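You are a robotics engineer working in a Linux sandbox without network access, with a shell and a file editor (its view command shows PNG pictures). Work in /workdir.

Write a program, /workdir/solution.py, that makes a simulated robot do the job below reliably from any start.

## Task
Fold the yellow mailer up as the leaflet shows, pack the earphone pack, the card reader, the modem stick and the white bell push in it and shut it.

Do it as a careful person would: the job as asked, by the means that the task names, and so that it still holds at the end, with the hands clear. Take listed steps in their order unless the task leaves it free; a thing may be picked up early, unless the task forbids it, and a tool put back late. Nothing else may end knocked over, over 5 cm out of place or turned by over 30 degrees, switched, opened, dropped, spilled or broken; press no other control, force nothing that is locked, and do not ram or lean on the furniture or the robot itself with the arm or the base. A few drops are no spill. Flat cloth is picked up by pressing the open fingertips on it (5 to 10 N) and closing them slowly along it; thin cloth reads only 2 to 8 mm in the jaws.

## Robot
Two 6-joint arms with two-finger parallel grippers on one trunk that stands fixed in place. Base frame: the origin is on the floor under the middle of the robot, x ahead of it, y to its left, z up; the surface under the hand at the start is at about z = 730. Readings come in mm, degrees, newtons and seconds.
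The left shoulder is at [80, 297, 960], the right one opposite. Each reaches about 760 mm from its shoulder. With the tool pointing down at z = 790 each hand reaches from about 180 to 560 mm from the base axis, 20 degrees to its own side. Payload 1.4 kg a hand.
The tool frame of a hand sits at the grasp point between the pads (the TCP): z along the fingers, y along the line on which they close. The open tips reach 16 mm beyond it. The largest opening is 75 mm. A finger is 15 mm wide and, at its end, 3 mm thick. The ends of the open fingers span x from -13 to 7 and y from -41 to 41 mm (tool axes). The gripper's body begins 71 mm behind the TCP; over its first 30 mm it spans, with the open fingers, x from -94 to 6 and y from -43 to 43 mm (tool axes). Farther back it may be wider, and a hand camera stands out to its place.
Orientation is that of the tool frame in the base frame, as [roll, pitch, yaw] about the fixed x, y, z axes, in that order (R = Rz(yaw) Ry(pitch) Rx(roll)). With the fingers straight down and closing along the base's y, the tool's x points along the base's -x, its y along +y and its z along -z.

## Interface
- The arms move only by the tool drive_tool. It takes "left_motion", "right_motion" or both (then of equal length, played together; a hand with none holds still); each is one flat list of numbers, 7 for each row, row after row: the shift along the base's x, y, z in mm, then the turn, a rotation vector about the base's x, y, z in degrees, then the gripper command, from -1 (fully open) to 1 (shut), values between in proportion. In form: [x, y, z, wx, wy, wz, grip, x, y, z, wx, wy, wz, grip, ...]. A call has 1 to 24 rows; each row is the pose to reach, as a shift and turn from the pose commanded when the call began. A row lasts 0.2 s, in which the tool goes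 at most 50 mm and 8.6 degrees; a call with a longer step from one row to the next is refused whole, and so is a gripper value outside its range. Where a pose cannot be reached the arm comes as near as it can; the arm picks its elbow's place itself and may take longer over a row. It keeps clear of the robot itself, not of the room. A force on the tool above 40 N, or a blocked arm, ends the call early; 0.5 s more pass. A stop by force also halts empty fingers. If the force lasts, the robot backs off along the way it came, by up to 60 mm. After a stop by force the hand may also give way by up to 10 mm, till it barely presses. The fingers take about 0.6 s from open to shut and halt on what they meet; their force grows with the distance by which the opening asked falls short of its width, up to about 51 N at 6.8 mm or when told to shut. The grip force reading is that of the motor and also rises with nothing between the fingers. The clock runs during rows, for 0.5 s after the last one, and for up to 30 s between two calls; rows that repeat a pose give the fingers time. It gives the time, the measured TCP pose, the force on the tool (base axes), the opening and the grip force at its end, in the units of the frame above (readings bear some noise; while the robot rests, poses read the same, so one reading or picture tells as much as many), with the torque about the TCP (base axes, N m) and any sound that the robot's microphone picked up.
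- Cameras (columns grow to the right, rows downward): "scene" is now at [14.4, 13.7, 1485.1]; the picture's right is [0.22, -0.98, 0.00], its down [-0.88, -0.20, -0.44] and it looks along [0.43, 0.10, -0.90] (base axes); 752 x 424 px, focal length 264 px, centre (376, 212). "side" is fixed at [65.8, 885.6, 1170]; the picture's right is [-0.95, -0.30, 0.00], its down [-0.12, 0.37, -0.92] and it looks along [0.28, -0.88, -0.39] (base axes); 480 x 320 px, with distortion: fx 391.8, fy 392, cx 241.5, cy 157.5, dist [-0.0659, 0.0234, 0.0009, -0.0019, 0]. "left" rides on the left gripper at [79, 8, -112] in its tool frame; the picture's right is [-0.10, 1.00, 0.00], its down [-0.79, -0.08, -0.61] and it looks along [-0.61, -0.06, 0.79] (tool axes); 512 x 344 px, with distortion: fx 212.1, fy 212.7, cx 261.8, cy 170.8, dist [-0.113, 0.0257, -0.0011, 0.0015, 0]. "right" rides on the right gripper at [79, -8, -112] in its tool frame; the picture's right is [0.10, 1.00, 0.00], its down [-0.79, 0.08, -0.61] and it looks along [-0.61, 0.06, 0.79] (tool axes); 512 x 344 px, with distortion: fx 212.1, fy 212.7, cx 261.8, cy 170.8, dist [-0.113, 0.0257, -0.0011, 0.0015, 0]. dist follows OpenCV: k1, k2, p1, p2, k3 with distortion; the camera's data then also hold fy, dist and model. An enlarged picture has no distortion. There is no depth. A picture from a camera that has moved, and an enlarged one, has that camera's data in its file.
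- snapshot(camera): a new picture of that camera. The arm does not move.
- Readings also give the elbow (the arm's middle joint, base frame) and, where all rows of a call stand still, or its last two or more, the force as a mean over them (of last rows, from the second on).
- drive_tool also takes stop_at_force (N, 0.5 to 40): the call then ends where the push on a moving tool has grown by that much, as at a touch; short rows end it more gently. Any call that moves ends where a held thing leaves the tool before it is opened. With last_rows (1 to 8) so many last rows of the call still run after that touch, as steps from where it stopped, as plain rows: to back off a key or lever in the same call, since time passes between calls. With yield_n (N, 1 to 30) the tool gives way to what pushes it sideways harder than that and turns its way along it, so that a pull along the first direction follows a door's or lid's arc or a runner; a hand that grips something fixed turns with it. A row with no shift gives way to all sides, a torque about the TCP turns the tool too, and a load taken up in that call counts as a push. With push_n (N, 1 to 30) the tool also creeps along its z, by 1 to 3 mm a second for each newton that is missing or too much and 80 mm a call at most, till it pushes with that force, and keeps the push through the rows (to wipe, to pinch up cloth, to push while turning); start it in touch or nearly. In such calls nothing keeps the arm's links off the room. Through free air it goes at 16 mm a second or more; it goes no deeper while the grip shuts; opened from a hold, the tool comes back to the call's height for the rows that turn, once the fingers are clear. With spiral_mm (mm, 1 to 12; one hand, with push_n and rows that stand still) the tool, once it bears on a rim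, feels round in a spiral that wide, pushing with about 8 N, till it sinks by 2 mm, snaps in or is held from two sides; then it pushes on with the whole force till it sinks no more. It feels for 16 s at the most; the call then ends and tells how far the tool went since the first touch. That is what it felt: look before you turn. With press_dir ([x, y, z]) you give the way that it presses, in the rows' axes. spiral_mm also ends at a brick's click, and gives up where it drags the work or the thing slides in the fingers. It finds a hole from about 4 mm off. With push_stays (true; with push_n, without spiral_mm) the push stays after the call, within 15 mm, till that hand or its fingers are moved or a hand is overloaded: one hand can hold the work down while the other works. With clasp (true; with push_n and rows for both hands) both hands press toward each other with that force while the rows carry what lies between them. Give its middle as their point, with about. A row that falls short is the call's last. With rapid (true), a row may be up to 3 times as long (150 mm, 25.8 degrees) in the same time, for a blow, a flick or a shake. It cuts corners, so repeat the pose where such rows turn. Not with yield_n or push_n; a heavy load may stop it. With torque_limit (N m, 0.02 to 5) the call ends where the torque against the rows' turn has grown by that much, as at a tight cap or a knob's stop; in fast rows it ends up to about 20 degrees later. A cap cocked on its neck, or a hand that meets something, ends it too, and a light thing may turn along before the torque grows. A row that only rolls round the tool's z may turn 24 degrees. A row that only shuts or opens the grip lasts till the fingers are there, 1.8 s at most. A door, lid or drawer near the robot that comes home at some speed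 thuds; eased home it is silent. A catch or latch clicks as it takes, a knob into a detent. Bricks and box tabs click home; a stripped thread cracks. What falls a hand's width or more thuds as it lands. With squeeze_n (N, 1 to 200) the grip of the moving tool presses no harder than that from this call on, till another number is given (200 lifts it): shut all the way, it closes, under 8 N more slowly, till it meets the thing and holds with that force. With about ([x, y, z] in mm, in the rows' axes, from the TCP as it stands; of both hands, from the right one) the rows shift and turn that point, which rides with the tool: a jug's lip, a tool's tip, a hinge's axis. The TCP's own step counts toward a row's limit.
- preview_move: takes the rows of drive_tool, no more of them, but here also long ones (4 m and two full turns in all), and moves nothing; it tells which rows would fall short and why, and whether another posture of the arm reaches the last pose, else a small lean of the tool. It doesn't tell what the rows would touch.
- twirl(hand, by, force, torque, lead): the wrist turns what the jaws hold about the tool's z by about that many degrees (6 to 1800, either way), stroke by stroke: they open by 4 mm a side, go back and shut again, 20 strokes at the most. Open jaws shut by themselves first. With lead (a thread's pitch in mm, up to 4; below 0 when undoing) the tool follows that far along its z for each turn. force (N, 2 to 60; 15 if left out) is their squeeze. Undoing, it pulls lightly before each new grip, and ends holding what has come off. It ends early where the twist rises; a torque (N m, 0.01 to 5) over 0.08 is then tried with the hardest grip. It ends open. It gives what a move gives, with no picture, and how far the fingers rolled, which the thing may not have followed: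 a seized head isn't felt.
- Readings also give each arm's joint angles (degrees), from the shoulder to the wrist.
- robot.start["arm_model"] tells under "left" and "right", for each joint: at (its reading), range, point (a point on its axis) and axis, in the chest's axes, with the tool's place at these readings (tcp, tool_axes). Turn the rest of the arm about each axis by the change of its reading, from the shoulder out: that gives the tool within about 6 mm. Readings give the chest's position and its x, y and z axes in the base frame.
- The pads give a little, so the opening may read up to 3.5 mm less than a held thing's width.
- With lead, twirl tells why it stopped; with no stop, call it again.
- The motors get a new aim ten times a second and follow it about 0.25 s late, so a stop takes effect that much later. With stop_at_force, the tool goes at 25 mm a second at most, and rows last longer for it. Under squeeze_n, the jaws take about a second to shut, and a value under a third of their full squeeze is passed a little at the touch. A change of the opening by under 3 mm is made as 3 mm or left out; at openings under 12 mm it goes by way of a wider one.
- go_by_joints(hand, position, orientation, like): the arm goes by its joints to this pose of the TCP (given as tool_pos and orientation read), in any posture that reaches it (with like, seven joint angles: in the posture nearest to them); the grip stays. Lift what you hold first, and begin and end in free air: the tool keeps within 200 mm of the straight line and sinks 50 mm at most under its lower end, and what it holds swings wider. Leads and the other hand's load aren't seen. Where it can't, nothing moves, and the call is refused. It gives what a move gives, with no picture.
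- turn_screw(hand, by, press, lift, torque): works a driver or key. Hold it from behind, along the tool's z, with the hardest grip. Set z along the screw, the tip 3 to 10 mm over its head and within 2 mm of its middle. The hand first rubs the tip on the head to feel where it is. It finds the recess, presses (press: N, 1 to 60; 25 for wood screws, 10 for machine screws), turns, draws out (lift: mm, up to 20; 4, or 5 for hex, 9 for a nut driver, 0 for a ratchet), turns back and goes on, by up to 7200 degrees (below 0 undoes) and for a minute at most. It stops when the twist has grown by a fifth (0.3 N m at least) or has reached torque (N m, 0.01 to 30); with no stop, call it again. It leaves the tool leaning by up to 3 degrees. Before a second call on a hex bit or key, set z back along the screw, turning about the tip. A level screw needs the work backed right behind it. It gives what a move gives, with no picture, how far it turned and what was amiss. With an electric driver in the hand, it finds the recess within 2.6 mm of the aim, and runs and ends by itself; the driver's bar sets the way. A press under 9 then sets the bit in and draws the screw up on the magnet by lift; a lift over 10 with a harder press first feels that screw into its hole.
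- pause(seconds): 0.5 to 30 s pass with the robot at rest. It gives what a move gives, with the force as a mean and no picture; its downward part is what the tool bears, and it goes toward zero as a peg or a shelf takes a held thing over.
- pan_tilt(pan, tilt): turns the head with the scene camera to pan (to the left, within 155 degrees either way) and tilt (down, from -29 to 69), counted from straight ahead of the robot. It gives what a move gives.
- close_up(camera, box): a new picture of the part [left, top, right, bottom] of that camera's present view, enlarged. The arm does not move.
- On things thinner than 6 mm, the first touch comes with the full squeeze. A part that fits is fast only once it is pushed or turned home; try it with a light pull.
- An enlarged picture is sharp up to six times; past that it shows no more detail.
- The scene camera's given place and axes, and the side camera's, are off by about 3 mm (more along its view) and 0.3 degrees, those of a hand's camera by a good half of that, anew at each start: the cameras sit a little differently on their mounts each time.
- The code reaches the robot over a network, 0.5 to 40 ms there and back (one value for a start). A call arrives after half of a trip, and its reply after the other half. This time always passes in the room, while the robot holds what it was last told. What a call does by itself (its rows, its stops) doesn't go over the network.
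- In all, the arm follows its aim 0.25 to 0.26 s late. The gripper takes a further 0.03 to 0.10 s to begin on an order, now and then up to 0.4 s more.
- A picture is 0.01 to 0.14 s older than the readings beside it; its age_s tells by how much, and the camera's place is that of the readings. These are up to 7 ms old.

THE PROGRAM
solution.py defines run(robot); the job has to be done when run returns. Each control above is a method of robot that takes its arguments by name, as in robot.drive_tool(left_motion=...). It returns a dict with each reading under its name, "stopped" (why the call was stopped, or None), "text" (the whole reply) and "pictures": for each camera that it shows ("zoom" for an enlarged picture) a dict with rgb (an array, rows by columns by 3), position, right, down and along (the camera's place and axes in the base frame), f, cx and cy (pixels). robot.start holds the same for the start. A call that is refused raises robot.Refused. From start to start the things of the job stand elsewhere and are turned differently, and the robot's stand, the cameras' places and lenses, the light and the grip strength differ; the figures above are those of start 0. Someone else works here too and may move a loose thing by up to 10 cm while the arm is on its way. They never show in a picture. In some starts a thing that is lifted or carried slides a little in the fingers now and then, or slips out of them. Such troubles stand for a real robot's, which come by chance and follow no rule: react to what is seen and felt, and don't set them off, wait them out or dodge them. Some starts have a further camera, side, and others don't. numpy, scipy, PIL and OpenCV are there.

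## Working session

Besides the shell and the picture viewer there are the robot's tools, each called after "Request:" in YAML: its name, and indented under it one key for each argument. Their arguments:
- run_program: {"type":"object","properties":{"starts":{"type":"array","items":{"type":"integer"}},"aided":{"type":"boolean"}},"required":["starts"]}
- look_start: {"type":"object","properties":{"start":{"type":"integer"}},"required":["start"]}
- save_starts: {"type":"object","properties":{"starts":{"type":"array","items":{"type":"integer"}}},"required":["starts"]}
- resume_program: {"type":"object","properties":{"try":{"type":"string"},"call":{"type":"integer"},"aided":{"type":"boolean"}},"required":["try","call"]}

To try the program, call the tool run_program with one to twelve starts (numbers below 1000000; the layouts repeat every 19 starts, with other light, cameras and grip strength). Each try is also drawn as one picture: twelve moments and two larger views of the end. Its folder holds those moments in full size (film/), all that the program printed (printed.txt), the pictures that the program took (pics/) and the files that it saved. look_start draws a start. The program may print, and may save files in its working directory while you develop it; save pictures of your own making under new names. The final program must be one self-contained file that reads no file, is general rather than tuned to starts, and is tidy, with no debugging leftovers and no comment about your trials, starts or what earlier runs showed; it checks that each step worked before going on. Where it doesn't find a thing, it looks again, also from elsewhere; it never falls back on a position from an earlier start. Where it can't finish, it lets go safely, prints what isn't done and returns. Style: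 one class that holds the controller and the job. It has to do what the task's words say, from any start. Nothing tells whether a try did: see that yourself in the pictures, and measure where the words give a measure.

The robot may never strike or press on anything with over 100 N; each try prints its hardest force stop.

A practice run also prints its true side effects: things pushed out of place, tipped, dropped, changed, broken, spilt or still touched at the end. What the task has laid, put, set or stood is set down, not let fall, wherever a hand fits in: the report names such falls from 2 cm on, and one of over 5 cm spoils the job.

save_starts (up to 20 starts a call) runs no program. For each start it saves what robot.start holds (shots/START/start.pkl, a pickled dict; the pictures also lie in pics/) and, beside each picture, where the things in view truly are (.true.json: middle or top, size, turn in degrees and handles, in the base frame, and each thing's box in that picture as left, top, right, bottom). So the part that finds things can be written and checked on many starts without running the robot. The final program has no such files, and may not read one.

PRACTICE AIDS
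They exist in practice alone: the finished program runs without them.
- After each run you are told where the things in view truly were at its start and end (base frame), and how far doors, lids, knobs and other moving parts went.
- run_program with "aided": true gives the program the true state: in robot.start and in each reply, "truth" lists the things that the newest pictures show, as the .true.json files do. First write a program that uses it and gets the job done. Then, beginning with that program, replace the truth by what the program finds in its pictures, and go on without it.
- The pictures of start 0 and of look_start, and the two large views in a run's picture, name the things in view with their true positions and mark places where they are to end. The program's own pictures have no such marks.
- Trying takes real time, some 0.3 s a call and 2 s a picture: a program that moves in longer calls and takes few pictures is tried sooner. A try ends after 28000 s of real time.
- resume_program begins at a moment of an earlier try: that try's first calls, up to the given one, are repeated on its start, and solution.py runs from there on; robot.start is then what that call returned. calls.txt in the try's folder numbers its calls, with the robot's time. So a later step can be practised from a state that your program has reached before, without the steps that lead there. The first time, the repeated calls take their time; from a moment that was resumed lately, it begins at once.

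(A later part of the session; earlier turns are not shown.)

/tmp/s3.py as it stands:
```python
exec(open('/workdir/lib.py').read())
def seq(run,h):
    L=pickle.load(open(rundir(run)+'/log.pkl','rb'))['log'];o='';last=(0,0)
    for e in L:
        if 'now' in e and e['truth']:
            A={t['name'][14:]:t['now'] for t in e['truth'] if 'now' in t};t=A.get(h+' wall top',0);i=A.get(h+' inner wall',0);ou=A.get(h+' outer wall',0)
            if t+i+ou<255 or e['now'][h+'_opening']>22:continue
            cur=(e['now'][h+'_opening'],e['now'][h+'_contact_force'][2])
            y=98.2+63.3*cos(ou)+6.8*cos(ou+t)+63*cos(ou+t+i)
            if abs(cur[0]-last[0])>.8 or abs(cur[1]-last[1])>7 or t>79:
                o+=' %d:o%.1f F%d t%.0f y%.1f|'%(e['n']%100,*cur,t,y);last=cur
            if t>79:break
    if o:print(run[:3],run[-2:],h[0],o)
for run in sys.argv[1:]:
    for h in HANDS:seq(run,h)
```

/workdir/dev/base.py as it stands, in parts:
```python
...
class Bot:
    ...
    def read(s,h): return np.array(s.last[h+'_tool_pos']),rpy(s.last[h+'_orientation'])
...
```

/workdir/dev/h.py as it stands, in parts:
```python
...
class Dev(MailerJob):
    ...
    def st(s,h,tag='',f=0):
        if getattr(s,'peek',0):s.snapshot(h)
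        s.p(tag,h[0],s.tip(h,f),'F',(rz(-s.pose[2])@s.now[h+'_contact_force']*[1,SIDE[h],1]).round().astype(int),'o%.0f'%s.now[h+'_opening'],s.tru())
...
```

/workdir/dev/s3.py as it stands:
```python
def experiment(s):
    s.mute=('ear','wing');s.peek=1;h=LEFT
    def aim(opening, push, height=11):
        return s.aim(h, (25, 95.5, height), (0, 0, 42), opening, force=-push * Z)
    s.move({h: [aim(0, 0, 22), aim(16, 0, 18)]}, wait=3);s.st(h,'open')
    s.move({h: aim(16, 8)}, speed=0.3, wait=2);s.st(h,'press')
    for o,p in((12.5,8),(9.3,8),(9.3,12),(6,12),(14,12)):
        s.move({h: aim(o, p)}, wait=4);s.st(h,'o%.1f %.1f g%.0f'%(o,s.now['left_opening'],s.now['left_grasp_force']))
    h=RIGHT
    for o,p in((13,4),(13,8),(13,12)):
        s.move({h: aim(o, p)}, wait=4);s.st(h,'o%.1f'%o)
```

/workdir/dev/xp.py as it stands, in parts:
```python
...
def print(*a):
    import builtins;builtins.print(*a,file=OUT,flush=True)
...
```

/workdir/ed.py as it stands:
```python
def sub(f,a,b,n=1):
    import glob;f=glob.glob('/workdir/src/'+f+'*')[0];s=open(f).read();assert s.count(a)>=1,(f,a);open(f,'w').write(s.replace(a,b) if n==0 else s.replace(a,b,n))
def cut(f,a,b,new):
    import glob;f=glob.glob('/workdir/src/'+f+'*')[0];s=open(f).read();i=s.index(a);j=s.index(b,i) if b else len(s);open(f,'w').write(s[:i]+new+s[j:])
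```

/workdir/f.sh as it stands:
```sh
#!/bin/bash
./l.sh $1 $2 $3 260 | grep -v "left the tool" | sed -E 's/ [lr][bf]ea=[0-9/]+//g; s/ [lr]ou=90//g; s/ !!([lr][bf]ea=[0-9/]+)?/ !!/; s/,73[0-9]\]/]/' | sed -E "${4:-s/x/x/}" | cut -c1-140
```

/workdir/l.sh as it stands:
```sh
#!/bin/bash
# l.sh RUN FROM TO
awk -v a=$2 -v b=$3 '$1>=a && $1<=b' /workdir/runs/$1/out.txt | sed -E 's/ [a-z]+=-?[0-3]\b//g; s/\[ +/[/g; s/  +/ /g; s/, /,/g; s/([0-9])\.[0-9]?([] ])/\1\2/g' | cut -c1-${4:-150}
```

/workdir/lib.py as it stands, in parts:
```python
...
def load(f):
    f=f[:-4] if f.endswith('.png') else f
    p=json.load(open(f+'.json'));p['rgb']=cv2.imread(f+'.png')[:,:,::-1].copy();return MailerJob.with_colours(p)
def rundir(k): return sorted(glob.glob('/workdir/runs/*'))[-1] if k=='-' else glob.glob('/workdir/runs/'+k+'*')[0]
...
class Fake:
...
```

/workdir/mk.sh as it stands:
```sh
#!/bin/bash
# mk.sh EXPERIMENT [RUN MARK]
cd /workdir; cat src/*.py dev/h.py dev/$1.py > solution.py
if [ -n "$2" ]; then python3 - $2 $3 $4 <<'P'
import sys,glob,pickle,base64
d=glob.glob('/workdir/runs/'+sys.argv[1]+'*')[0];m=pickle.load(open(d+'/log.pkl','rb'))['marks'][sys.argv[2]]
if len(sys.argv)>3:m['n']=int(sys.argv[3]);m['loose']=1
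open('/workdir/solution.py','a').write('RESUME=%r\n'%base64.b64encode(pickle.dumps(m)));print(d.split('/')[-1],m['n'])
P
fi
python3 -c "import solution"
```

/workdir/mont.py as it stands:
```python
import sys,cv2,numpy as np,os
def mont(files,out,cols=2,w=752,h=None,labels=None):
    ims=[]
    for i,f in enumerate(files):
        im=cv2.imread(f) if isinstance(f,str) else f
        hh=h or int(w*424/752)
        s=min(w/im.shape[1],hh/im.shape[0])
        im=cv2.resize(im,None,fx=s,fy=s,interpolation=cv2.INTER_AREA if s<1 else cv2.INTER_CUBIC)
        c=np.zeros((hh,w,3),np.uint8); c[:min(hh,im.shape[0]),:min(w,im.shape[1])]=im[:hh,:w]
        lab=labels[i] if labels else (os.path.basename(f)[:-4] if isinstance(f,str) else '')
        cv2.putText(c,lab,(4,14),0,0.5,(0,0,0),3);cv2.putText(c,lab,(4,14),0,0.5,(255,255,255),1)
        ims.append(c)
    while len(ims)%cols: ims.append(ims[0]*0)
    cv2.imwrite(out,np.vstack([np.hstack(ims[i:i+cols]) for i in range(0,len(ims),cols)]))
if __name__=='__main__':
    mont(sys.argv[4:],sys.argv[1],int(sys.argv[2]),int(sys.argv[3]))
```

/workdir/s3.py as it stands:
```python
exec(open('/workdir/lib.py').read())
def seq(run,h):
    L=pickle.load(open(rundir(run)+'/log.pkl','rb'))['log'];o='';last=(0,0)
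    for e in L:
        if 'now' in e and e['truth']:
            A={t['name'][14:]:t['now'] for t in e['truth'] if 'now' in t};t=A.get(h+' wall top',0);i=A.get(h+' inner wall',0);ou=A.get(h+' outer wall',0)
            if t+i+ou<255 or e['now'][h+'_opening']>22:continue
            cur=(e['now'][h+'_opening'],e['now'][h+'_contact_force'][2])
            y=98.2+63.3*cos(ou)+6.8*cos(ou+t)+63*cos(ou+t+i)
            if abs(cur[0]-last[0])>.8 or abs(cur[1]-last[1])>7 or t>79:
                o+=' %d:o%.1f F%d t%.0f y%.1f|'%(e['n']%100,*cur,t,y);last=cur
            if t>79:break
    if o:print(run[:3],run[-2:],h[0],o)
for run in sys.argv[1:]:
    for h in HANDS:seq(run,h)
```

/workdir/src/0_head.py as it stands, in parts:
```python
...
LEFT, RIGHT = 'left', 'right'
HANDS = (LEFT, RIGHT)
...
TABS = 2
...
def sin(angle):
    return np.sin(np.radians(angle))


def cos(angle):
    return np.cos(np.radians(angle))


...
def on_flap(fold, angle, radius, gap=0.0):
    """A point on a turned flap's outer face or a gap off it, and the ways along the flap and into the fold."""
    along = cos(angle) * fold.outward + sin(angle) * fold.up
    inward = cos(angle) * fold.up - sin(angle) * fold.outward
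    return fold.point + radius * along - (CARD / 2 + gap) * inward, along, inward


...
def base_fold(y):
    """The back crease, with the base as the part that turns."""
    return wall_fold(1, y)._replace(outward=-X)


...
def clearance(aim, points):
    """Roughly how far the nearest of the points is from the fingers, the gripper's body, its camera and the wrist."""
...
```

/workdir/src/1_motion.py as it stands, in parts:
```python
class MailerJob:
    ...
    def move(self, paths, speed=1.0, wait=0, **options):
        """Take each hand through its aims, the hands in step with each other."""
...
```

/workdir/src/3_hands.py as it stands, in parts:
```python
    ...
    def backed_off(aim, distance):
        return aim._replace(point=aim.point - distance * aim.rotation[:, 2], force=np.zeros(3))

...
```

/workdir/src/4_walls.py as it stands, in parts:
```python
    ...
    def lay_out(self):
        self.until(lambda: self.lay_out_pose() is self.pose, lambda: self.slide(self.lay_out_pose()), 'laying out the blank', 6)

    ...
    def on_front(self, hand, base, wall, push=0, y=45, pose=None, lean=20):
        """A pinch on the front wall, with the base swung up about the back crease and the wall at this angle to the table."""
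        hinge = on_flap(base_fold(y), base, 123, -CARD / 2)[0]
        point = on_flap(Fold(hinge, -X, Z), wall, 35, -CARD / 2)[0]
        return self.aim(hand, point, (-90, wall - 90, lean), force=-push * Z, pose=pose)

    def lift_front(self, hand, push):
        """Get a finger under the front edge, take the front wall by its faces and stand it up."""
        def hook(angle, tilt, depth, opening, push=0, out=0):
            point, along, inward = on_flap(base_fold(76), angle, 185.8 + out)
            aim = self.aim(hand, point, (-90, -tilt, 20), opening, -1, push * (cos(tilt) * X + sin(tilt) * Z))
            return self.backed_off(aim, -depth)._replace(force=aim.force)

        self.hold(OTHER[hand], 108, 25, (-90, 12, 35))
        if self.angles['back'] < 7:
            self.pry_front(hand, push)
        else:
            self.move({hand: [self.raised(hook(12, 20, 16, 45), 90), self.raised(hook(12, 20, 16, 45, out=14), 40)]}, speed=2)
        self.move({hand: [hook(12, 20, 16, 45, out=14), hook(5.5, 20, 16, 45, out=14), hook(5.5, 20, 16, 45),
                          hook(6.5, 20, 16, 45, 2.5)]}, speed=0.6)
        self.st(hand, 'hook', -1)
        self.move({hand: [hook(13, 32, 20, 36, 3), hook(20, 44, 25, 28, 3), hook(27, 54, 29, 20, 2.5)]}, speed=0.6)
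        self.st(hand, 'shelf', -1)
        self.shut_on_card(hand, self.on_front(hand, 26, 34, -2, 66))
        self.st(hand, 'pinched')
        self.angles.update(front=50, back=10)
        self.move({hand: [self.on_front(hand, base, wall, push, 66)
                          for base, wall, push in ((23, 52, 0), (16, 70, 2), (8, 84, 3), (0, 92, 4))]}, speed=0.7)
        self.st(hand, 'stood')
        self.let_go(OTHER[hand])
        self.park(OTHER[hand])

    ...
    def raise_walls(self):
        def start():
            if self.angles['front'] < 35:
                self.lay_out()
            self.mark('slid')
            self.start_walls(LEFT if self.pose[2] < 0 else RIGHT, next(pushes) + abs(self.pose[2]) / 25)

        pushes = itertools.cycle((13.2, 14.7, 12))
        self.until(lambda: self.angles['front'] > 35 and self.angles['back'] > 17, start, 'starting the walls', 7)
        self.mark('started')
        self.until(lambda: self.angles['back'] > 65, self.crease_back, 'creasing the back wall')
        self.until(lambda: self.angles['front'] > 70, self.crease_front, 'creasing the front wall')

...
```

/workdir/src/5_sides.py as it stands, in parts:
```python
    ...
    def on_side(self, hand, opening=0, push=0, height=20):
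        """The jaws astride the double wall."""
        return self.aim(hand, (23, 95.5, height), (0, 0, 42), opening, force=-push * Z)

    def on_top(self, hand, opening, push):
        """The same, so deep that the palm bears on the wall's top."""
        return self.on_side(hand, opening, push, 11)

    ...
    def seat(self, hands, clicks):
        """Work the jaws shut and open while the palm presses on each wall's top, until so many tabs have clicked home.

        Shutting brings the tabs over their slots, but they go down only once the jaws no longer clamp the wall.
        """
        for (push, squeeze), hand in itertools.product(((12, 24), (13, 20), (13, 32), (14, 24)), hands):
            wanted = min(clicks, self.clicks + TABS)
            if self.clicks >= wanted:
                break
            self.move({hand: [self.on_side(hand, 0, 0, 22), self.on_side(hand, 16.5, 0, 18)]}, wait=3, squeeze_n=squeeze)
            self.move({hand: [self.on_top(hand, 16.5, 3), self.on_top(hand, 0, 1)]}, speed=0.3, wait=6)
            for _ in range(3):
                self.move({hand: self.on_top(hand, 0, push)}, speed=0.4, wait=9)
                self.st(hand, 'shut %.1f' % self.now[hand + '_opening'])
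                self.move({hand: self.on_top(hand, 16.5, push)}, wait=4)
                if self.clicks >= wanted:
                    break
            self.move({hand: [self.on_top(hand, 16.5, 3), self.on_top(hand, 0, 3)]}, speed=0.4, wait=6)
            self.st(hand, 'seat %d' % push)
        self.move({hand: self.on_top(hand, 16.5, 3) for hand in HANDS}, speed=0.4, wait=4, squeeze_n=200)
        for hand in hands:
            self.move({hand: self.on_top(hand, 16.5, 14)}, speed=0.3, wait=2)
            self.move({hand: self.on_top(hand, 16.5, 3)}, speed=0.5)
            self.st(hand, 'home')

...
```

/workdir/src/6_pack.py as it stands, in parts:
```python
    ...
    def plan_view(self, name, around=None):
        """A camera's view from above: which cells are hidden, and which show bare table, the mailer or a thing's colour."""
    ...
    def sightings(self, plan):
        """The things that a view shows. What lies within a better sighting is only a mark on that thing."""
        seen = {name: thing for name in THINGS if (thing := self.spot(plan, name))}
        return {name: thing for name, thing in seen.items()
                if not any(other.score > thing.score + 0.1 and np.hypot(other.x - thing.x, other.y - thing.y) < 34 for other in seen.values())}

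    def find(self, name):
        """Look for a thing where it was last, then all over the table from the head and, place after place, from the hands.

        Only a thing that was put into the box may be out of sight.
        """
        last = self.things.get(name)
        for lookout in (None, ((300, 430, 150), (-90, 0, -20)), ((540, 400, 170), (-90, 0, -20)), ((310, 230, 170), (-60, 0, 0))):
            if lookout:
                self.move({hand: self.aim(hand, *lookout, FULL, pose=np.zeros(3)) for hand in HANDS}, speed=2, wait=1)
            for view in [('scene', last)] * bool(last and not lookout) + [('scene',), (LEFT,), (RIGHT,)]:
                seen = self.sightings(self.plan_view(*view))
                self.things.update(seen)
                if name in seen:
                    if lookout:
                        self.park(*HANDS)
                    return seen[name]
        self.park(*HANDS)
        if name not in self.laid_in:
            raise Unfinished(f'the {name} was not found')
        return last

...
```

```bash
cd /workdir && python3 - <<'E'
from ed import *
sub('6',"""                seen = self.sightings(self.plan_view(*view))
                self.things.update(seen)
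""","""                seen = self.sightings(self.plan_view(*view))
                if view == ('scene',):
                    seen = self.sightings(self.plan_view('scene', seen[name])) if name in seen else {}
                self.things.update(seen)
""")
sub('6',"""        Only a thing that was put into the box may be out of sight.
""","""        What the head's wide view shows counts once a close view bears it out. Only a thing that was put into the
        box may be out of sight.
""")
sub('4',"'laying out the blank', 6)","'laying out the blank', 10)")
sub('4',"'starting the walls', 7)","'starting the walls', 14)")
E
python3 s3.py 078_start62 078_start68 078_start73 078_start70
```

```text
078 62 l  14:o19.4 F9 t77 y79.0| 15:o12.8 F2 t70 y87.3| 16:o8.8 F4 t70 y91.9| 25:o8.8 F-4 t69 y91.8| 29:o8.8 F12 t70 y91.8| 34:o8.8 F-5 t71 y91.9| 35:o16.8 F2 t69 y90.4| 36:o8.7 F0 t69 y91.9| 37:o8.7 F18 t69 y91.8| 38:o16.5 F16 t70 y90.2| 39:o8.7 F17 t70 y91.9| 40:o16.5 F16 t70 y90.4| 41:o8.8 F17 t71 y91.9| 42:o16.8 F16 t70 y90.3| 43:o8.7 F3 t70 y91.9| 53:o16.7 F0 t69 y85.1| 54:o8.7 F0 t70 y91.9| 55:o8.7 F18 t70 y91.9| 56:o16.5 F18 t70 y90.3| 57:o8.8 F16 t70 y91.9| 58:o16.7 F17 t70 y90.4| 59:o9.9 F17 t69 y90.5| 60:o16.7 F16 t70 y90.5| 61:o8.7 F2 t70 y91.8| 71:o16.7 F1 t69 y83.5| 72:o8.7 F0 t70 y91.9| 73:o8.7 F19 t70 y91.9| 74:o16.5 F17 t70 y90.3| 75:o8.7 F17 t70 y91.8| 76:o16.5 F15 t70 y90.4| 77:o8.7 F18 t70 y91.9| 78:o16.7 F16 t70 y90.4| 79:o8.7 F2 t70 y91.8| 89:o16.7 F0 t69 y84.6| 90:o8.7 F1 t70 y91.9| 91:o8.7 F19 t70 y91.9| 92:o16.7 F19 t70 y90.4| 93:o8.8 F18 t72 y91.8| 94:o16.8 F18 t70 y90.3| 95:o8.8 F18 t73 y91.9| 96:o16.7 F16 t87 y91.9|
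078 62 r  33:o10.4 F7 t69 y90.4| 34:o8.7 F13 t70 y91.9| 44:o16.8 F1 t69 y90.4| 45:o8.7 F4 t70 y91.9| 46:o8.7 F22 t70 y91.9| 47:o16.7 F22 t70 y90.2| 48:o9.9 F22 t69 y90.5| 49:o16.7 F22 t70 y90.5| 50:o8.7 F22 t72 y91.8| 51:o16.7 F21 t91 y91.8|
078 68 l  73:o19.6 F18 t59 y77.2| 74:o13.3 F11 t61 y87.1| 75:o8.7 F9 t62 y91.9| 80:o8.7 F0 t62 y91.9| 88:o8.7 F15 t61 y91.9| 92:o8.7 F1 t62 y91.8| 93:o8.7 F17 t61 y91.8| 94:o8.7 F0 t61 y91.8| 95:o16.7 F2 t58 y83.5| 96:o8.7 F3 t66 y91.9| 97:o8.7 F26 t66 y92.0| 98:o16.7 F23 t73 y83.9| 99:o15.0 F26 t71 y84.6| 0:o16.3 F25 t71 y84.4| 1:o14.1 F25 t70 y85.5| 2:o16.3 F24 t70 y85.4| 3:o8.6 F6 t69 y91.8| 9:o16.5 F1 t64 y85.2| 10:o8.7 F3 t69 y91.8| 11:o8.7 F25 t71 y91.9| 12:o16.9 F25 t70 y90.3| 13:o8.7 F25 t71 y91.9| 14:o16.9 F25 t70 y90.2| 15:o10.1 F25 t69 y90.4| 16:o16.0 F24 t70 y90.4| 17:o8.7 F6 t69 y91.8| 27:o16.7 F1 t64 y84.3| 28:o8.6 F3 t70 y91.9| 29:o8.6 F26 t70 y91.9| 30:o16.7 F25 t70 y90.4| 31:o8.7 F25 t72 y91.8| 32:o16.7 F25 t70 y90.1| 33:o8.6 F25 t71 y91.9| 34:o16.5 F25 t70 y90.4| 35:o8.6 F6 t69 y92.0| 45:o16.7 F1 t64 y84.0| 46:o8.7 F4 t69 y91.9| 47:o8.7 F26 t71 y91.9| 48:o16.9 F27 t70 y90.3| 49:o8.7 F26 t73 y91.9| 50:o16.5 F24 t88 y91.8|
078 68 r  91:o21.7 F7 t79 y77.4| 92:o10.4 F1 t69 y90.8| 94:o8.6 F9 t70 y91.8| 4:o16.7 F3 t68 y84.3| 5:o8.7 F3 t69 y91.8| 6:o8.7 F26 t71 y91.9| 7:o16.9 F24 t82 y90.7|
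078 73 l  21:o17.8 F8 t72 y82.6| 22:o8.8 F2 t69 y91.8| 36:o8.8 F11 t69 y92.0| 41:o8.8 F-1 t68 y91.9| 42:o16.8 F3 t66 y83.5| 43:o8.8 F1 t69 y91.9| 44:o8.8 F19 t70 y91.8| 45:o16.8 F17 t70 y90.4| 46:o8.8 F16 t70 y91.8| 47:o16.8 F17 t70 y90.4| 48:o8.8 F16 t70 y91.9| 49:o16.4 F16 t70 y90.3| 50:o8.8 F3 t69 y91.8| 56:o16.8 F1 t66 y85.4| 57:o8.8 F0 t70 y91.8| 58:o8.8 F20 t70 y91.9| 59:o16.8 F18 t70 y90.3| 60:o9.8 F18 t69 y90.5| 61:o16.8 F17 t70 y90.5| 62:o8.8 F15 t71 y91.9| 63:o16.4 F16 t70 y90.4| 64:o8.8 F3 t70 y91.9| 74:o16.4 F0 t66 y84.1| 75:o8.8 F0 t70 y91.9| 76:o8.8 F20 t70 y91.9| 77:o16.4 F16 t70 y90.3| 78:o8.8 F16 t70 y91.9| 79:o16.8 F15 t70 y90.3| 80:o8.8 F16 t70 y91.9| 81:o16.4 F15 t70 y90.4| 82:o8.8 F2 t70 y91.9| 92:o16.8 F0 t66 y84.3| 93:o8.8 F0 t70 y91.9| 94:o8.8 F20 t70 y91.9| 95:o16.4 F18 t70 y90.4| 96:o8.8 F17 t70 y91.9| 97:o16.8 F17 t70 y90.4| 98:o8.8 F17 t70 y91.9| 99:o16.4 F18 t70 y90.5| 0:o8.8 F4 t70 y91.9| 10:o16.8 F3 t68 y83.7| 11:o16.8 F19 t73 y83.6| 12:o16.8 F0 t73 y83.7| 38:o10.1 F2 t66 y91.8| 39:o8.4 F6 t66 y92.0| 40:o16.8 F3 t64 y83.9| 41:o8.8 F2 t69 y91.9| 42:o8.8 F21 t69 y91.9| 43:o16.4 F18 t70 y90.4| 44:o8.8 F18 t73 y91.9| 45:o16.8 F17 t82 y90.7|
078 73 r  40:o11.5 F9 t69 y87.8| 41:o8.8 F15 t70 y91.9| 51:o16.8 F3 t75 y90.8| 52:o8.8 F1 t82 y91.9|
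078 70 l  25:o20.2 F8 t77 y78.8| 26:o14.2 F8 t71 y86.0| 27:o9.0 F8 t69 y91.8| 32:o8.5 F-4 t70 y91.9| 39:o8.5 F2 t70 y91.9| 40:o8.5 F13 t71 y92.0| 45:o8.5 F0 t71 y92.0| 46:o16.8 F1 t69 y90.4| 47:o8.5 F4 t69 y91.8| 48:o8.8 F24 t70 y91.9| 49:o16.8 F23 t70 y90.4| 50:o8.8 F23 t71 y91.9| 51:o16.8 F19 t90 y91.8|
078 70 r  44:o10.8 F7 t69 y89.4| 45:o8.5 F13 t69 y91.9| 53:o17.0 F3 t70 y84.4| 54:o8.5 F3 t70 y91.8| 55:o8.5 F23 t70 y91.9| 56:o16.8 F24 t70 y90.4| 57:o9.0 F24 t72 y91.9| 58:o17.0 F23 t90 y91.4|
```

```bash
cd /workdir && cat s5.py; for r in 067 068 069 070 071 072 073; do python3 s5.py $r; done; ./f.sh 078_start71 60 160 | cut -c1-120
```

```text
import glob,re,sys,numpy as np
for k in sys.argv[1:]:
  for d in sorted(glob.glob('runs/'+k+'*')):
    o='';n=0
    for l in open(d+'/out.txt'):
        w=l.split()
        if len(w)<3:continue
        if w[1]=='landed' and w[2]=='l':o+='S'
        if w[1]=='pushed':o+=' |N%s y%s F%s'%(w[2],re.search(r'\],(-?\d+),t',l)[1],re.search(r'F \[ *(-?\d+)',l)[1])
        if w[1]=='lift':
            x,y,z=map(float,re.search(r'\[(.*?)\]',l)[1].split());b=re.search(r' ba=(\d+)',l);o+=' r%.0f/%s'%(np.hypot(x-61.5,z),b[1] if b else 0)
        if w[1]=='off':b=re.search(r' ba=(\d+)',l);o+=' off%s'%(b[1] if b else 0)
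        if w[1]=='starting':o+=' X'+w[-1]
    print(d[5:].replace('_start','.'),o)
067.0 S |N12 y-27 F-10 r182/13 r176/4 off4 Xone
067.11 
067.13 SS |N12 y30 F-8 r182/13 r172/3 off3 Xone
067.15  |N12 y7 F-9 r182/12 r177/4 off4
067.5 SSSS |N12 y-38 F-7 r181/12 r171/4 off4
067.6  |N12 y-2 F-5 r181/11 r183/29 off6
068.19 S |N12 y-29 F-7 r181/12 r174/4 off4
068.20 
068.26 SSSSSS XworkSSSSS |N12 y-39 F-11 r182/13 r171/1 off1 Xcard |N14 y-40 F-12 r181/15 r174/34 off12
068.30 
068.31  |N12 y18 F-6 r180/12 r171/4 off4
068.32  |N12 y27 F-10 r181/13 r173/3 off3
068.33 SSSS |N12 y-42 F-10 r182/12 r171/4 Xfinger |N14 y-42 F-13 r178/17 r168/40 Xfinger |N11 y-43 F-5 r181/16 r173/39 off12
068.34 
069.21  |N12 y13 F-11 r182/11 r183/31 off6
069.22 S |N12 y23 F-11 r182/12 r183/30 off7
069.27 SSS |N13 y-42 F-10 r180/13 r171/1 off1 Xcard |N15 y-43 F-7 r179/16 r175/34 off11
069.28 SS |N13 y-34 F-11 r179/12 r172/3 off3
069.29  |N12 y5 F-7 r182/12 r171/1 off1 Xcard |N13 y7 F-6 r180/13 r173/36 off11
069.35  |N13 y-32 F-12 r180/12 r182/32 off8
069.36 S |N13 y-37 F-8 r183/13 r185/31 off6
069.37 SSS |N13 y-41 F-15 r180/13 r181/32 off8
069.39  |N12 y7 F-9 r181/12 r176/4 off4
069.49 S |N13 y-37 F-8 r181/14 r175/4 off4
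070.38 S |N14 y-29 F-5 r180/13 r173/4 off4
070.43 SSSS |N14 y-42 F-12 r181/12 r168/0 off0 Xone |N16 y-44 F-15 r180/13 r167/1 off1 Xcard |N13 y-46 F-13 r180/15 r180/33 off18
070.45 SSSS |N14 y-41 F-12 r179/14 r169/1 off1 Xcard |N16 y-43 F-12 r177/16 r178/33 off18
070.47 SS |N14 y-34 F-11 r180/13 r182/33 off7
070.48  |N13 y6 F-10 r180/12 r182/31 off6
070.50  |N13 y19 F-11 r180/12 r181/30 off7
070.51  |N14 y27 F-11 r180/14 r172/4 off4
070.53  |N13 y7 F-9 r181/12 r176/4 off4
070.54 
070.56 S |N14 y-39 F-10 r180/13 r169/1 off1 Xcard |N16 y-41 F-15 r179/15 r172/34 off10
64 look [-3 -1 0] M[384,-153],-34,t0 
73 seen m 0.77(512,210,165)e(0,-4,1) 0.75(516,210,165)e(4,-4,1) [-15 0 12] 58.0
76 gripped l [-91 376 4] F [-4 -1 1] o27 M[384,-153],-34,t0 
80 put l [-122 467 4] F [-1 1 4] o27 M[384,-153],-34,t0 
85 look [-2 -1 0] M[384,-153],-34,t0 
86 == s1 t=72 M[384,-153],-34,t0 
89 landed l [132 125 2] F [9 -2 5] o0 M[384,-153],-34,t0 
89 landed r [132 127 0] F [1 -1 8] o0 M[384,-153],-34,t0 
90 slid l [145 123 -0] F [-8 -6 7] o0 M[385,-60],-36,t0 
90 slid r [124 104 0] F [-1 4 5] o0 M[385,-60],-36,t0 
94 settled l [142 124 -1] F [0 -4 11] o0 M[385,-60],-36,t0 
94 settled r [125 108 0] F [1 -4 8] o0 M[385,-60],-36,t0 
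99 look [-3 -1 0] M[385,-60],-36,t0 
99 == slid t=93 M[385,-60],-36,t0 
102 hold r [106 30 5] F [1 3 23] o0 M[385,-60],-36,t0 
105 table l [-136 80 -1] F [0 1 5] o66 M[385,-60],-36,t0 
107 down 8 l [-122 80 -1] F [-1 0 6] o66 M[385,-59],-36,t0 
108 pushed 14 l [-119 81 -0] F [-11 1 -2] o67 M[386,-59],-36,t0 
109 lift l [-108 84 48] F [1 1 -2] o67 M[391,-59,746],-38,t13 ba=13 fr=5
110 lift l [-52 73 122 ] F [7 0 -1] o66 M[389,-58],-38,t0 
111 starting the walls: the edge slipped off the finger
118 look [-3 -2 1] M[389,-58],-38,t0 
118 == slid t=125 M[389,-58],-38,t0 
121 hold r [108 29 5] F [2 1 21] o0 M[389,-58],-38,t0 
124 table l [-136 80 -1] F [-1 1 6] o66 M[389,-58],-38,t0 
126 down 8 l [-93 75 1] F [4 -1 8] o66 M[389,-58],-38,t0 
127 down 12 l [-93 76 1 ] F [-1 -2 11] o66 M[389,-57],-38,t0 
128 down 16 l [-93 75 0] F [3 0 15] o66 M[389,-57],-38,t0 
129 down 20 l [-94 76 0] F [-2 0 17] o66 M[389,-57],-38,t0 
130 pushed 16 l [-53 72 6] F [-5 -1 2] o66 M[388,-54],-37,t0 
131 lift l [-32 72 81] F [8 0 -3] o66 M[388,-54],-38,t0 
132 starting the walls: the edge slipped off the finger
139 look [-2 -2 1] M[388,-54],-38,t0 
139 == slid t=158 M[388,-54],-38,t0 
142 hold r [106 29 5] F [0 4 22] o0 M[388,-54],-38,t0 
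145 table l [-135 79 -1] F [-2 1 6] o64 M[388,-54],-38,t0 
147 down 8 l [-123 79 -1] F [-3 0 9] o65 M[388,-54],-38,t0 
148 pushed 13 l [-120 79 1] F [-5 0 -1] o65 M[388,-54],-38,t1 
149 lift l [-110 84 47] F [-5 2 0] o65 M[393,-54,746],-39,t13 ba=13 fr=5
150 STOP stopped in row 4 (right hand): the force on the tool passed its limit at 40 N (the re []
150 starting the walls: stopped in row 4 (right hand): the force on the tool passed its limit at 40 N (the readings are 
159 look [-3 -2 0] M[392,-52],-39,t0 
159 == slid t=187 M[392,-52],-39,t0 
```

```bash
cd /workdir && ./f.sh 078_start75 140 153 | cut -c1-130; cat q.py; python3 - <<'E'
exec(open('lib.py').read())
for r,a,b in(('078_start71',147,152),('078_start75',148,153)):
    for e in pickle.load(open(rundir(r)+'/log.pkl','rb'))['log']:
        if a<=e['n']<=b and 'now' in e:
            n=e['now'];print(e['n'],*[(n[h+'_tool_pos'],n[h+'_contact_force']) for h in HANDS],n['stopped'])
E
ls runs/078_start71; tail -5 runs/078_start71/printed.txt
```

```text
142 carried l [-62 67 44] F [-2 3 9] o3 M[299,12],0,t1 ba=8 fr=88
145 hold r [105 26 0] F [1 1 21] o0 M[299,12],0,t0 fr=88
146 swung l [11 69 157] F [-9 0 2] o2 M[328,12,784],0,t58 ba=57 fr=43
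147 eased l [-51 69 93] F [2 0 2] o2 M[302,12,751],0,t18 ba=18 fr=72
151 STOP stopped in row 3 (left hand): the force on the tool passed its limit at 40 N (the rea []
151 starting the walls: stopped in row 3 (left hand): the force on the tool passed its limit at 40 N (the readings are from after 
exec(open('/workdir/lib.py').read())
def show(run,a,b,keys,hands=HANDS,f=0):
    L=pickle.load(open(rundir(run)+'/log.pkl','rb'))['log'];s=MailerJob(Fake())
    for e in L:
        if a<=e['n']<=b and 'now' in e and e['kind'] in('drive_tool','pause'):
            s.now=e['now'];s.arm=e['arm'];s.pose=e['pose'];o='%d'%e['n']
            for h in hands:o+=' %s%s F%s'%(h[0],s.tip(h,f).round().astype(int),(rz(-s.pose[2])@s.now[h+'_contact_force']*[1,SIDE[h],1]).round().astype(int))
            for t in e['truth'] or []:
                if 'now' in t and t['name'][14:] in keys:o+=' %s=%.0f'%(t['name'][14:][:3]+t['name'][-2:],t['now'])
            print(re.sub(' +',' ',o).replace('[ ','['))
if __name__=='__main__':show(sys.argv[1],int(sys.argv[2]),int(sys.argv[3]),sys.argv[4].split(','),[h for h in HANDS if h[0] in sys.argv[5]],int(sys.argv[6]) if len(sys.argv)>6 else 0)
147 ([363.8, 67.9, 746.9], [-2.7, 2.0, 8.7]) ([448.2, -153.0, 741.5], [1.1, -6.3, 20.3]) None
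148 ([366.1, 66.4, 750.4], [-3.8, 3.1, -1.3]) ([444.0, -152.4, 740.6], [2.3, -9.2, 22.3]) None
149 ([374.3, 66.4, 800.4], [-2.9, 4.3, 0.4]) ([445.4, -152.7, 740.6], [1.8, -9.7, 22.5]) None
150 ([382.6, 58.6, 817.7], [-2.1, 3.0, 0.8]) ([453.4, -149.6, 745.0], [2.4, 0.0, 1.1]) stopped in row 4 (right hand): the force on the tool passed its limit at 40 N (the readings are from after the stop); the commanded pose is now the measured one
151 ([381.1, 67.0, 854.1], [-0.2, -1.4, -3.4]) ([452.2, -150.0, 744.8], [1.1, -0.3, 0.3]) None
152 ([379.6, 72.8, 938.2], [-0.9, -0.4, -3.5]) ([452.2, -150.0, 744.8], [2.3, 0.1, -0.1]) None
148 ([245.4, 80.7, 839.3], [0.7, 2.0, 2.8]) ([423.7, -83.1, 839.2], [-0.3, 0.6, -3.2]) None
149 ([245.7, 80.6, 839.3], [-0.2, 2.4, 3.4]) ([287.7, -408.9, 922.9], [5.3, -0.7, -2.2]) None
150 ([238.7, 79.1, 807.5], [1.1, 0.3, 3.7]) ([287.8, -408.9, 923.3], [0.0, 0.7, -1.8]) None
151 ([238.5, 79.2, 800.4], [-0.2, 0.6, 0.7]) ([287.7, -408.5, 922.8], [0.2, 0.6, -0.1]) stopped in row 3 (left hand): the force on the tool passed its limit at 40 N (the readings are from after the stop); the commanded pose is now the measured one
152 ([238.5, 79.2, 800.4], [0.1, 0.1, 0.7]) ([286.8, -409.6, 966.6], [-2.3, 3.4, -3.9]) None
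153 ([238.6, 79.2, 800.4], [0.1, 0.4, 0.3]) ([286.7, -408.3, 1049.5], [-4.2, 2.7, -4.3]) None
calls.txt
film
film.png
log.pkl
out.txt
pics
printed.txt
solution.py
```

```bash
cd /workdir && for r in runs/06[6-9]* runs/07*; do grep -H -B1 "STOP.*force on" $r/out.txt 2>/dev/null| cut -c6-120; done; python3 - <<'E'
exec(open('lib.py').read())
# all force readings above 27 N, by step
import collections
for d in sorted(glob.glob('runs/078*')):
    tags={}
    for l in open(d+'/out.txt'):
        w=l.split()
        if w and w[0].isdigit():tags.setdefault(int(w[0]),w[1])
    o=[];last=''
    for e in pickle.load(open(d+'/log.pkl','rb'))['log']:
        last=tags.get(e['n'],last)
        if 'now' in e and e['kind']=='drive_tool':
            for h in HANDS:
                f=np.linalg.norm(e['now'][h+'_contact_force'])
                if f>28:o.append('%d%s%s:%d'%(e['n'],h[0],last[:5],f))
    print(d[-2:],' '.join(o[:12]))
E
```

```text
067_start0/out.txt-97 swung l [ 28.6  68.6 152. ] F [-11   4  -3] o3 M[410, 3, 787],0,t65 ba=65 fr=30 lou=2 li=4 ro
067_start0/out.txt:100 STOP stopped in row 10 (left hand): the force on the tool passed its limit at 40 N (the re [
067_start13/out.txt-91 swung r [ 33.1  64.8 151.5] F [-7  2 -3] o3 M[431, 3, 785],1,t60 ba=60 fr=34 lou=2 rou=2
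067_start13/out.txt:94 STOP stopped in row 10 (right hand): the force on the tool passed its limit at 40 N (the r [
067_start15/out.txt-249 b54 r [ 44.  102.9  81.1] F [ 2 22 -2] o64 M[399, 39, 738],7,t4 lbea=90 lfea=90 lin=107 lou
067_start15/out.txt:250 STOP stopped in row 14 (right hand): the force on the tool passed its limit at 40 N (the r 
067_start5/out.txt-126 laying out the blank: a pose was out of reach
067_start5/out.txt:129 STOP stopped in row 2 (right hand): the force on the tool passed its limit at 40 N (the re [
067_start6/out.txt-288 squeezed r [10.  93.8 10.4] F [-3  1  8] o8 M[386, 2, 731],2,t0 lbea=90 lfea=90 lin=109 lou=
067_start6/out.txt:290 STOP stopped in row 2 (right hand): the force on the tool passed its limit at 42 N (the re [
069_start35/out.txt-247 seat 12 r [17.  93.  10.7] F [-2  3 25] o10 M[384, -4, 731],1,t0 lbea=90 lfea=90 lin=111 lo
069_start35/out.txt:248 STOP stopped in row 3 (right hand): the force on the tool passed its limit at 40 N (the re 
069_start49/out.txt-306 HEARD click, click
069_start49/out.txt:310 STOP stopped in row 3 (right hand): the force on the tool passed its limit at 40 N (the re 
070_start43/out.txt-161 off l [-137.    79.1   37.3] F [1 1 0] o64 M[324, -61, 732],-43,t0 
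070_start43/out.txt:162 STOP stopped in row 11 (left hand): the force on the tool passed its limit at 40 N (the re 
070_start51/out.txt-338 seat 14 l [20.5 95.2 11.3] F [-3  1  5] o9 M[379, 0, 731],0,t0 lbea=90 lfea=90 lin=90 lou=9
070_start51/out.txt:339 STOP stopped in row 3 (right hand): the force on the tool passed its limit at 40 N (the re 
078_start71/out.txt-149 lift l [-110.5   84.2   47.7] F [-5  2  0] o65 M[393, -54, 746],-39,t13 ba=13 fr=5
078_start71/out.txt:150 STOP stopped in row 4 (right hand): the force on the tool passed its limit at 40 N (the re 
078_start75/out.txt-147 eased l [-51.9  69.1  93.7] F [2 0 2] o2 M[302, 12, 751],0,t18 ba=18 fr=72 lou=1 rou=1
078_start75/out.txt:151 STOP stopped in row 3 (left hand): the force on the tool passed its limit at 40 N (the rea 
54 
62 141rtable:28 143rpushe:30 144rlift:30 160rtable:28 161rdown:28 162rpushe:30 163rlift:30 164rlift:28
64 210rlift:28
65 
68 123rpushe:28 124rlift:28
69 
70 
71 
73 
75 109rdown:29 110rpushe:32 111rlift:33 112rlift:29 128rdown:29 129rpushe:32 130rlift:32 131rlift:30
```

```bash
cd /workdir && python3 - <<'E'
exec(open('lib.py').read())
s=MailerJob(Fake())
slab=np.array([(165,y,z) for y in range(-430,431,4) for z in range(800,876,5)],float)
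def hook(hand,angle, tilt, depth, opening, push=0, out=0):
    point, along, inward = on_flap(base_fold(76), angle, 185.8 + out)
    aim = s.aim(hand, point, (-90, -tilt, 20), opening, -1, push * (cos(tilt) * X + sin(tilt) * Z))
    return s.backed_off(aim, -depth)
def pry(hand,angle, out=0):
    point, along, inward = on_flap(base_fold(80), angle, 185.8 + out)
    return s.aim(hand, point, (-90, -4 - 0.7 * angle, 0), 65, -1)
for yaw in(0,-15,-30,-38,-43,-50):
  for d in(0,-10):
    s.pose=np.array([232 + 134 * cos(yaw) - 7 * sin(abs(yaw))+d,0,yaw])
    A=[pry(LEFT,0,8),pry(LEFT,12),pry(LEFT,34),pry(LEFT,11,14),hook(LEFT,12,20,16,45,out=14),hook(LEFT,5.5,20,16,45,out=14),hook(LEFT,13,32,20,36),hook(LEFT,20,44,25,28),hook(LEFT,27,54,29,20),s.on_front(LEFT,26,34,0,66)]
    print(yaw,d,[int(clearance(a,slab)) for a in A])
L=pickle.load(open(rundir('070_start43')+'/log.pkl','rb'))['log']
for e in L:
    if e['n'] in(161,162,163) and 'now' in e:n=e['now'];print(n['left_tool_pos'],n['left_orientation'],n['left_joint angles'],n['left_contact_force'])
E
./f.sh 070_start43 155 170 | cut -c1-120
```

```text
0 0 [-4, -4, 15, -17, -21, -24, -21, -24, -21, -17]
0 -10 [-10, -14, 6, -26, -29, -31, -28, -29, -28, -22]
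-15 0 [-5, -5, 11, -15, -13, -23, -25, -27, -29, -29]
-15 -10 [-10, -14, 3, -23, -21, -23, -23, -23, -24, -25]
-30 0 [-1, -3, 9, -12, -2, -13, -18, -28, -34, -34]
-30 -10 [-7, -10, 3, -18, -9, -18, -22, -30, -35, -35]
-38 0 [0, 0, 10, -8, 3, -3, -8, -19, -24, -23]
-38 -10 [-6, -8, 3, -15, -3, -10, -15, -26, -31, -30]
-43 0 [3, 0, 11, -5, 7, 4, 0, -11, -16, -14]
-43 -10 [-4, -6, 5, -12, 0, -4, -9, -20, -24, -23]
-50 0 [5, 3, 13, -2, 11, 11, 10, 1, -2, -1]
-50 -10 [-1, -2, 6, -9, 5, 3, 0, -8, -12, -10]
[293.3, 69.5, 787.5] [169.8, 1.4, 46.4] [52.3, 20.9, 0.0, 129.0, 19.9, 90.1, -81.1] [2.0, 0.1, -0.2]
[283.3, 71.7, 753.0] [160.0, 20.0, 39.7] [42.0, 21.7, 0.0, 142.8, -2.8, 68.4, -91.2] [-0.9, -0.7, 0.4]
[282.4, 93.7, 793.1] [160.0, 20.0, 39.7] [38.4, 10.2, 0.0, 143.9, 9.1, 67.4, -95.0] [-2.1, -1.0, -0.8]
155 table l [-135 79 -0] F [2 1 7] o64 M[320,-63],-42,t0 
157 down 8 l [-124 79 -0] F [-8 0 8] o65 M[320,-63],-42,t0 
158 pushed 14 l [-121 78 1] F [-12 1 -2] o65 M[320,-63],-42,t0 
159 lift l [-112 83 47] F [1 0 -4] o65 M[325,-63,745],-43,t13 ba=12 fr=6
160 lift l [-49 71 125] F [3 0 1] o64 M[324,-61],-43,t0 
161 off l [-137 79 37] F [1 1 0] o64 M[324,-61],-43,t0 
162 STOP stopped in row 11 (left hand): the force on the tool passed its limit at 40 N (the re []
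162 starting the walls: stopped in row 11 (left hand): the force on the tool passed its limit at 40 N (the readings are 
```

```bash
cd /workdir && python3 - <<'E'
from ed import *
cut('5',"        for (push, squeeze), hand in itertools.product","        self.move({hand: self.on_top(hand, 16.5, 3) for hand in HANDS}","""        pushes = dict.fromkeys(hands, 12)
        for squeeze, hand in itertools.product((24, 24, 32, 21, 24), hands):
            wanted = min(clicks, self.clicks + TABS)
            if self.clicks >= wanted or hand not in pushes:
                continue
            self.move({hand: [self.on_side(hand, 0, 0, 22), self.on_side(hand, 16.5, 0, 18)]}, wait=3, squeeze_n=squeeze)
            self.move({hand: [self.on_top(hand, 16.5, 3), self.on_top(hand, 0, 1)]}, speed=0.3, wait=6)
            for _ in range(3):
                self.move({hand: self.on_top(hand, 0, pushes[hand])}, speed=0.4, wait=9)
                self.st(hand, 'shut %.1f' % self.now[hand + '_opening'])
                self.move({hand: self.on_top(hand, 16.5, pushes[hand])}, wait=4)
                if self.clicks >= wanted:
                    del pushes[hand]
                    break
                pushes[hand] = min(pushes[hand] + np.clip((27 - self.now[hand + '_contact_force'][2]) / 3, 0, 2.5), 22)
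            self.move({hand: [self.on_top(hand, 16.5, 3), self.on_top(hand, 0, 3)]}, speed=0.4, wait=6)
            self.st(hand, 'seat %d' % pushes.get(hand, 0))
""")
sub('4',"""        self.move({hand: [hook(12, 20, 16, 45, out=14), hook(5.5, 20, 16, 45, out=14), hook(5.5, 20, 16, 45),
                          hook(6.5, 20, 16, 45, 2.5)]}, speed=0.6)
""","""        self.move({hand: [hook(angle, 20, 16, 45, out=14) for angle in (12, 8, 7, 6.2, 5.5)]
                   + [hook(5.5, 20, 16, 45), hook(6.5, 20, 16, 45, 2.5)]}, speed=0.6)
""")
E
./mk.sh s1
```

```text
(no output)
```

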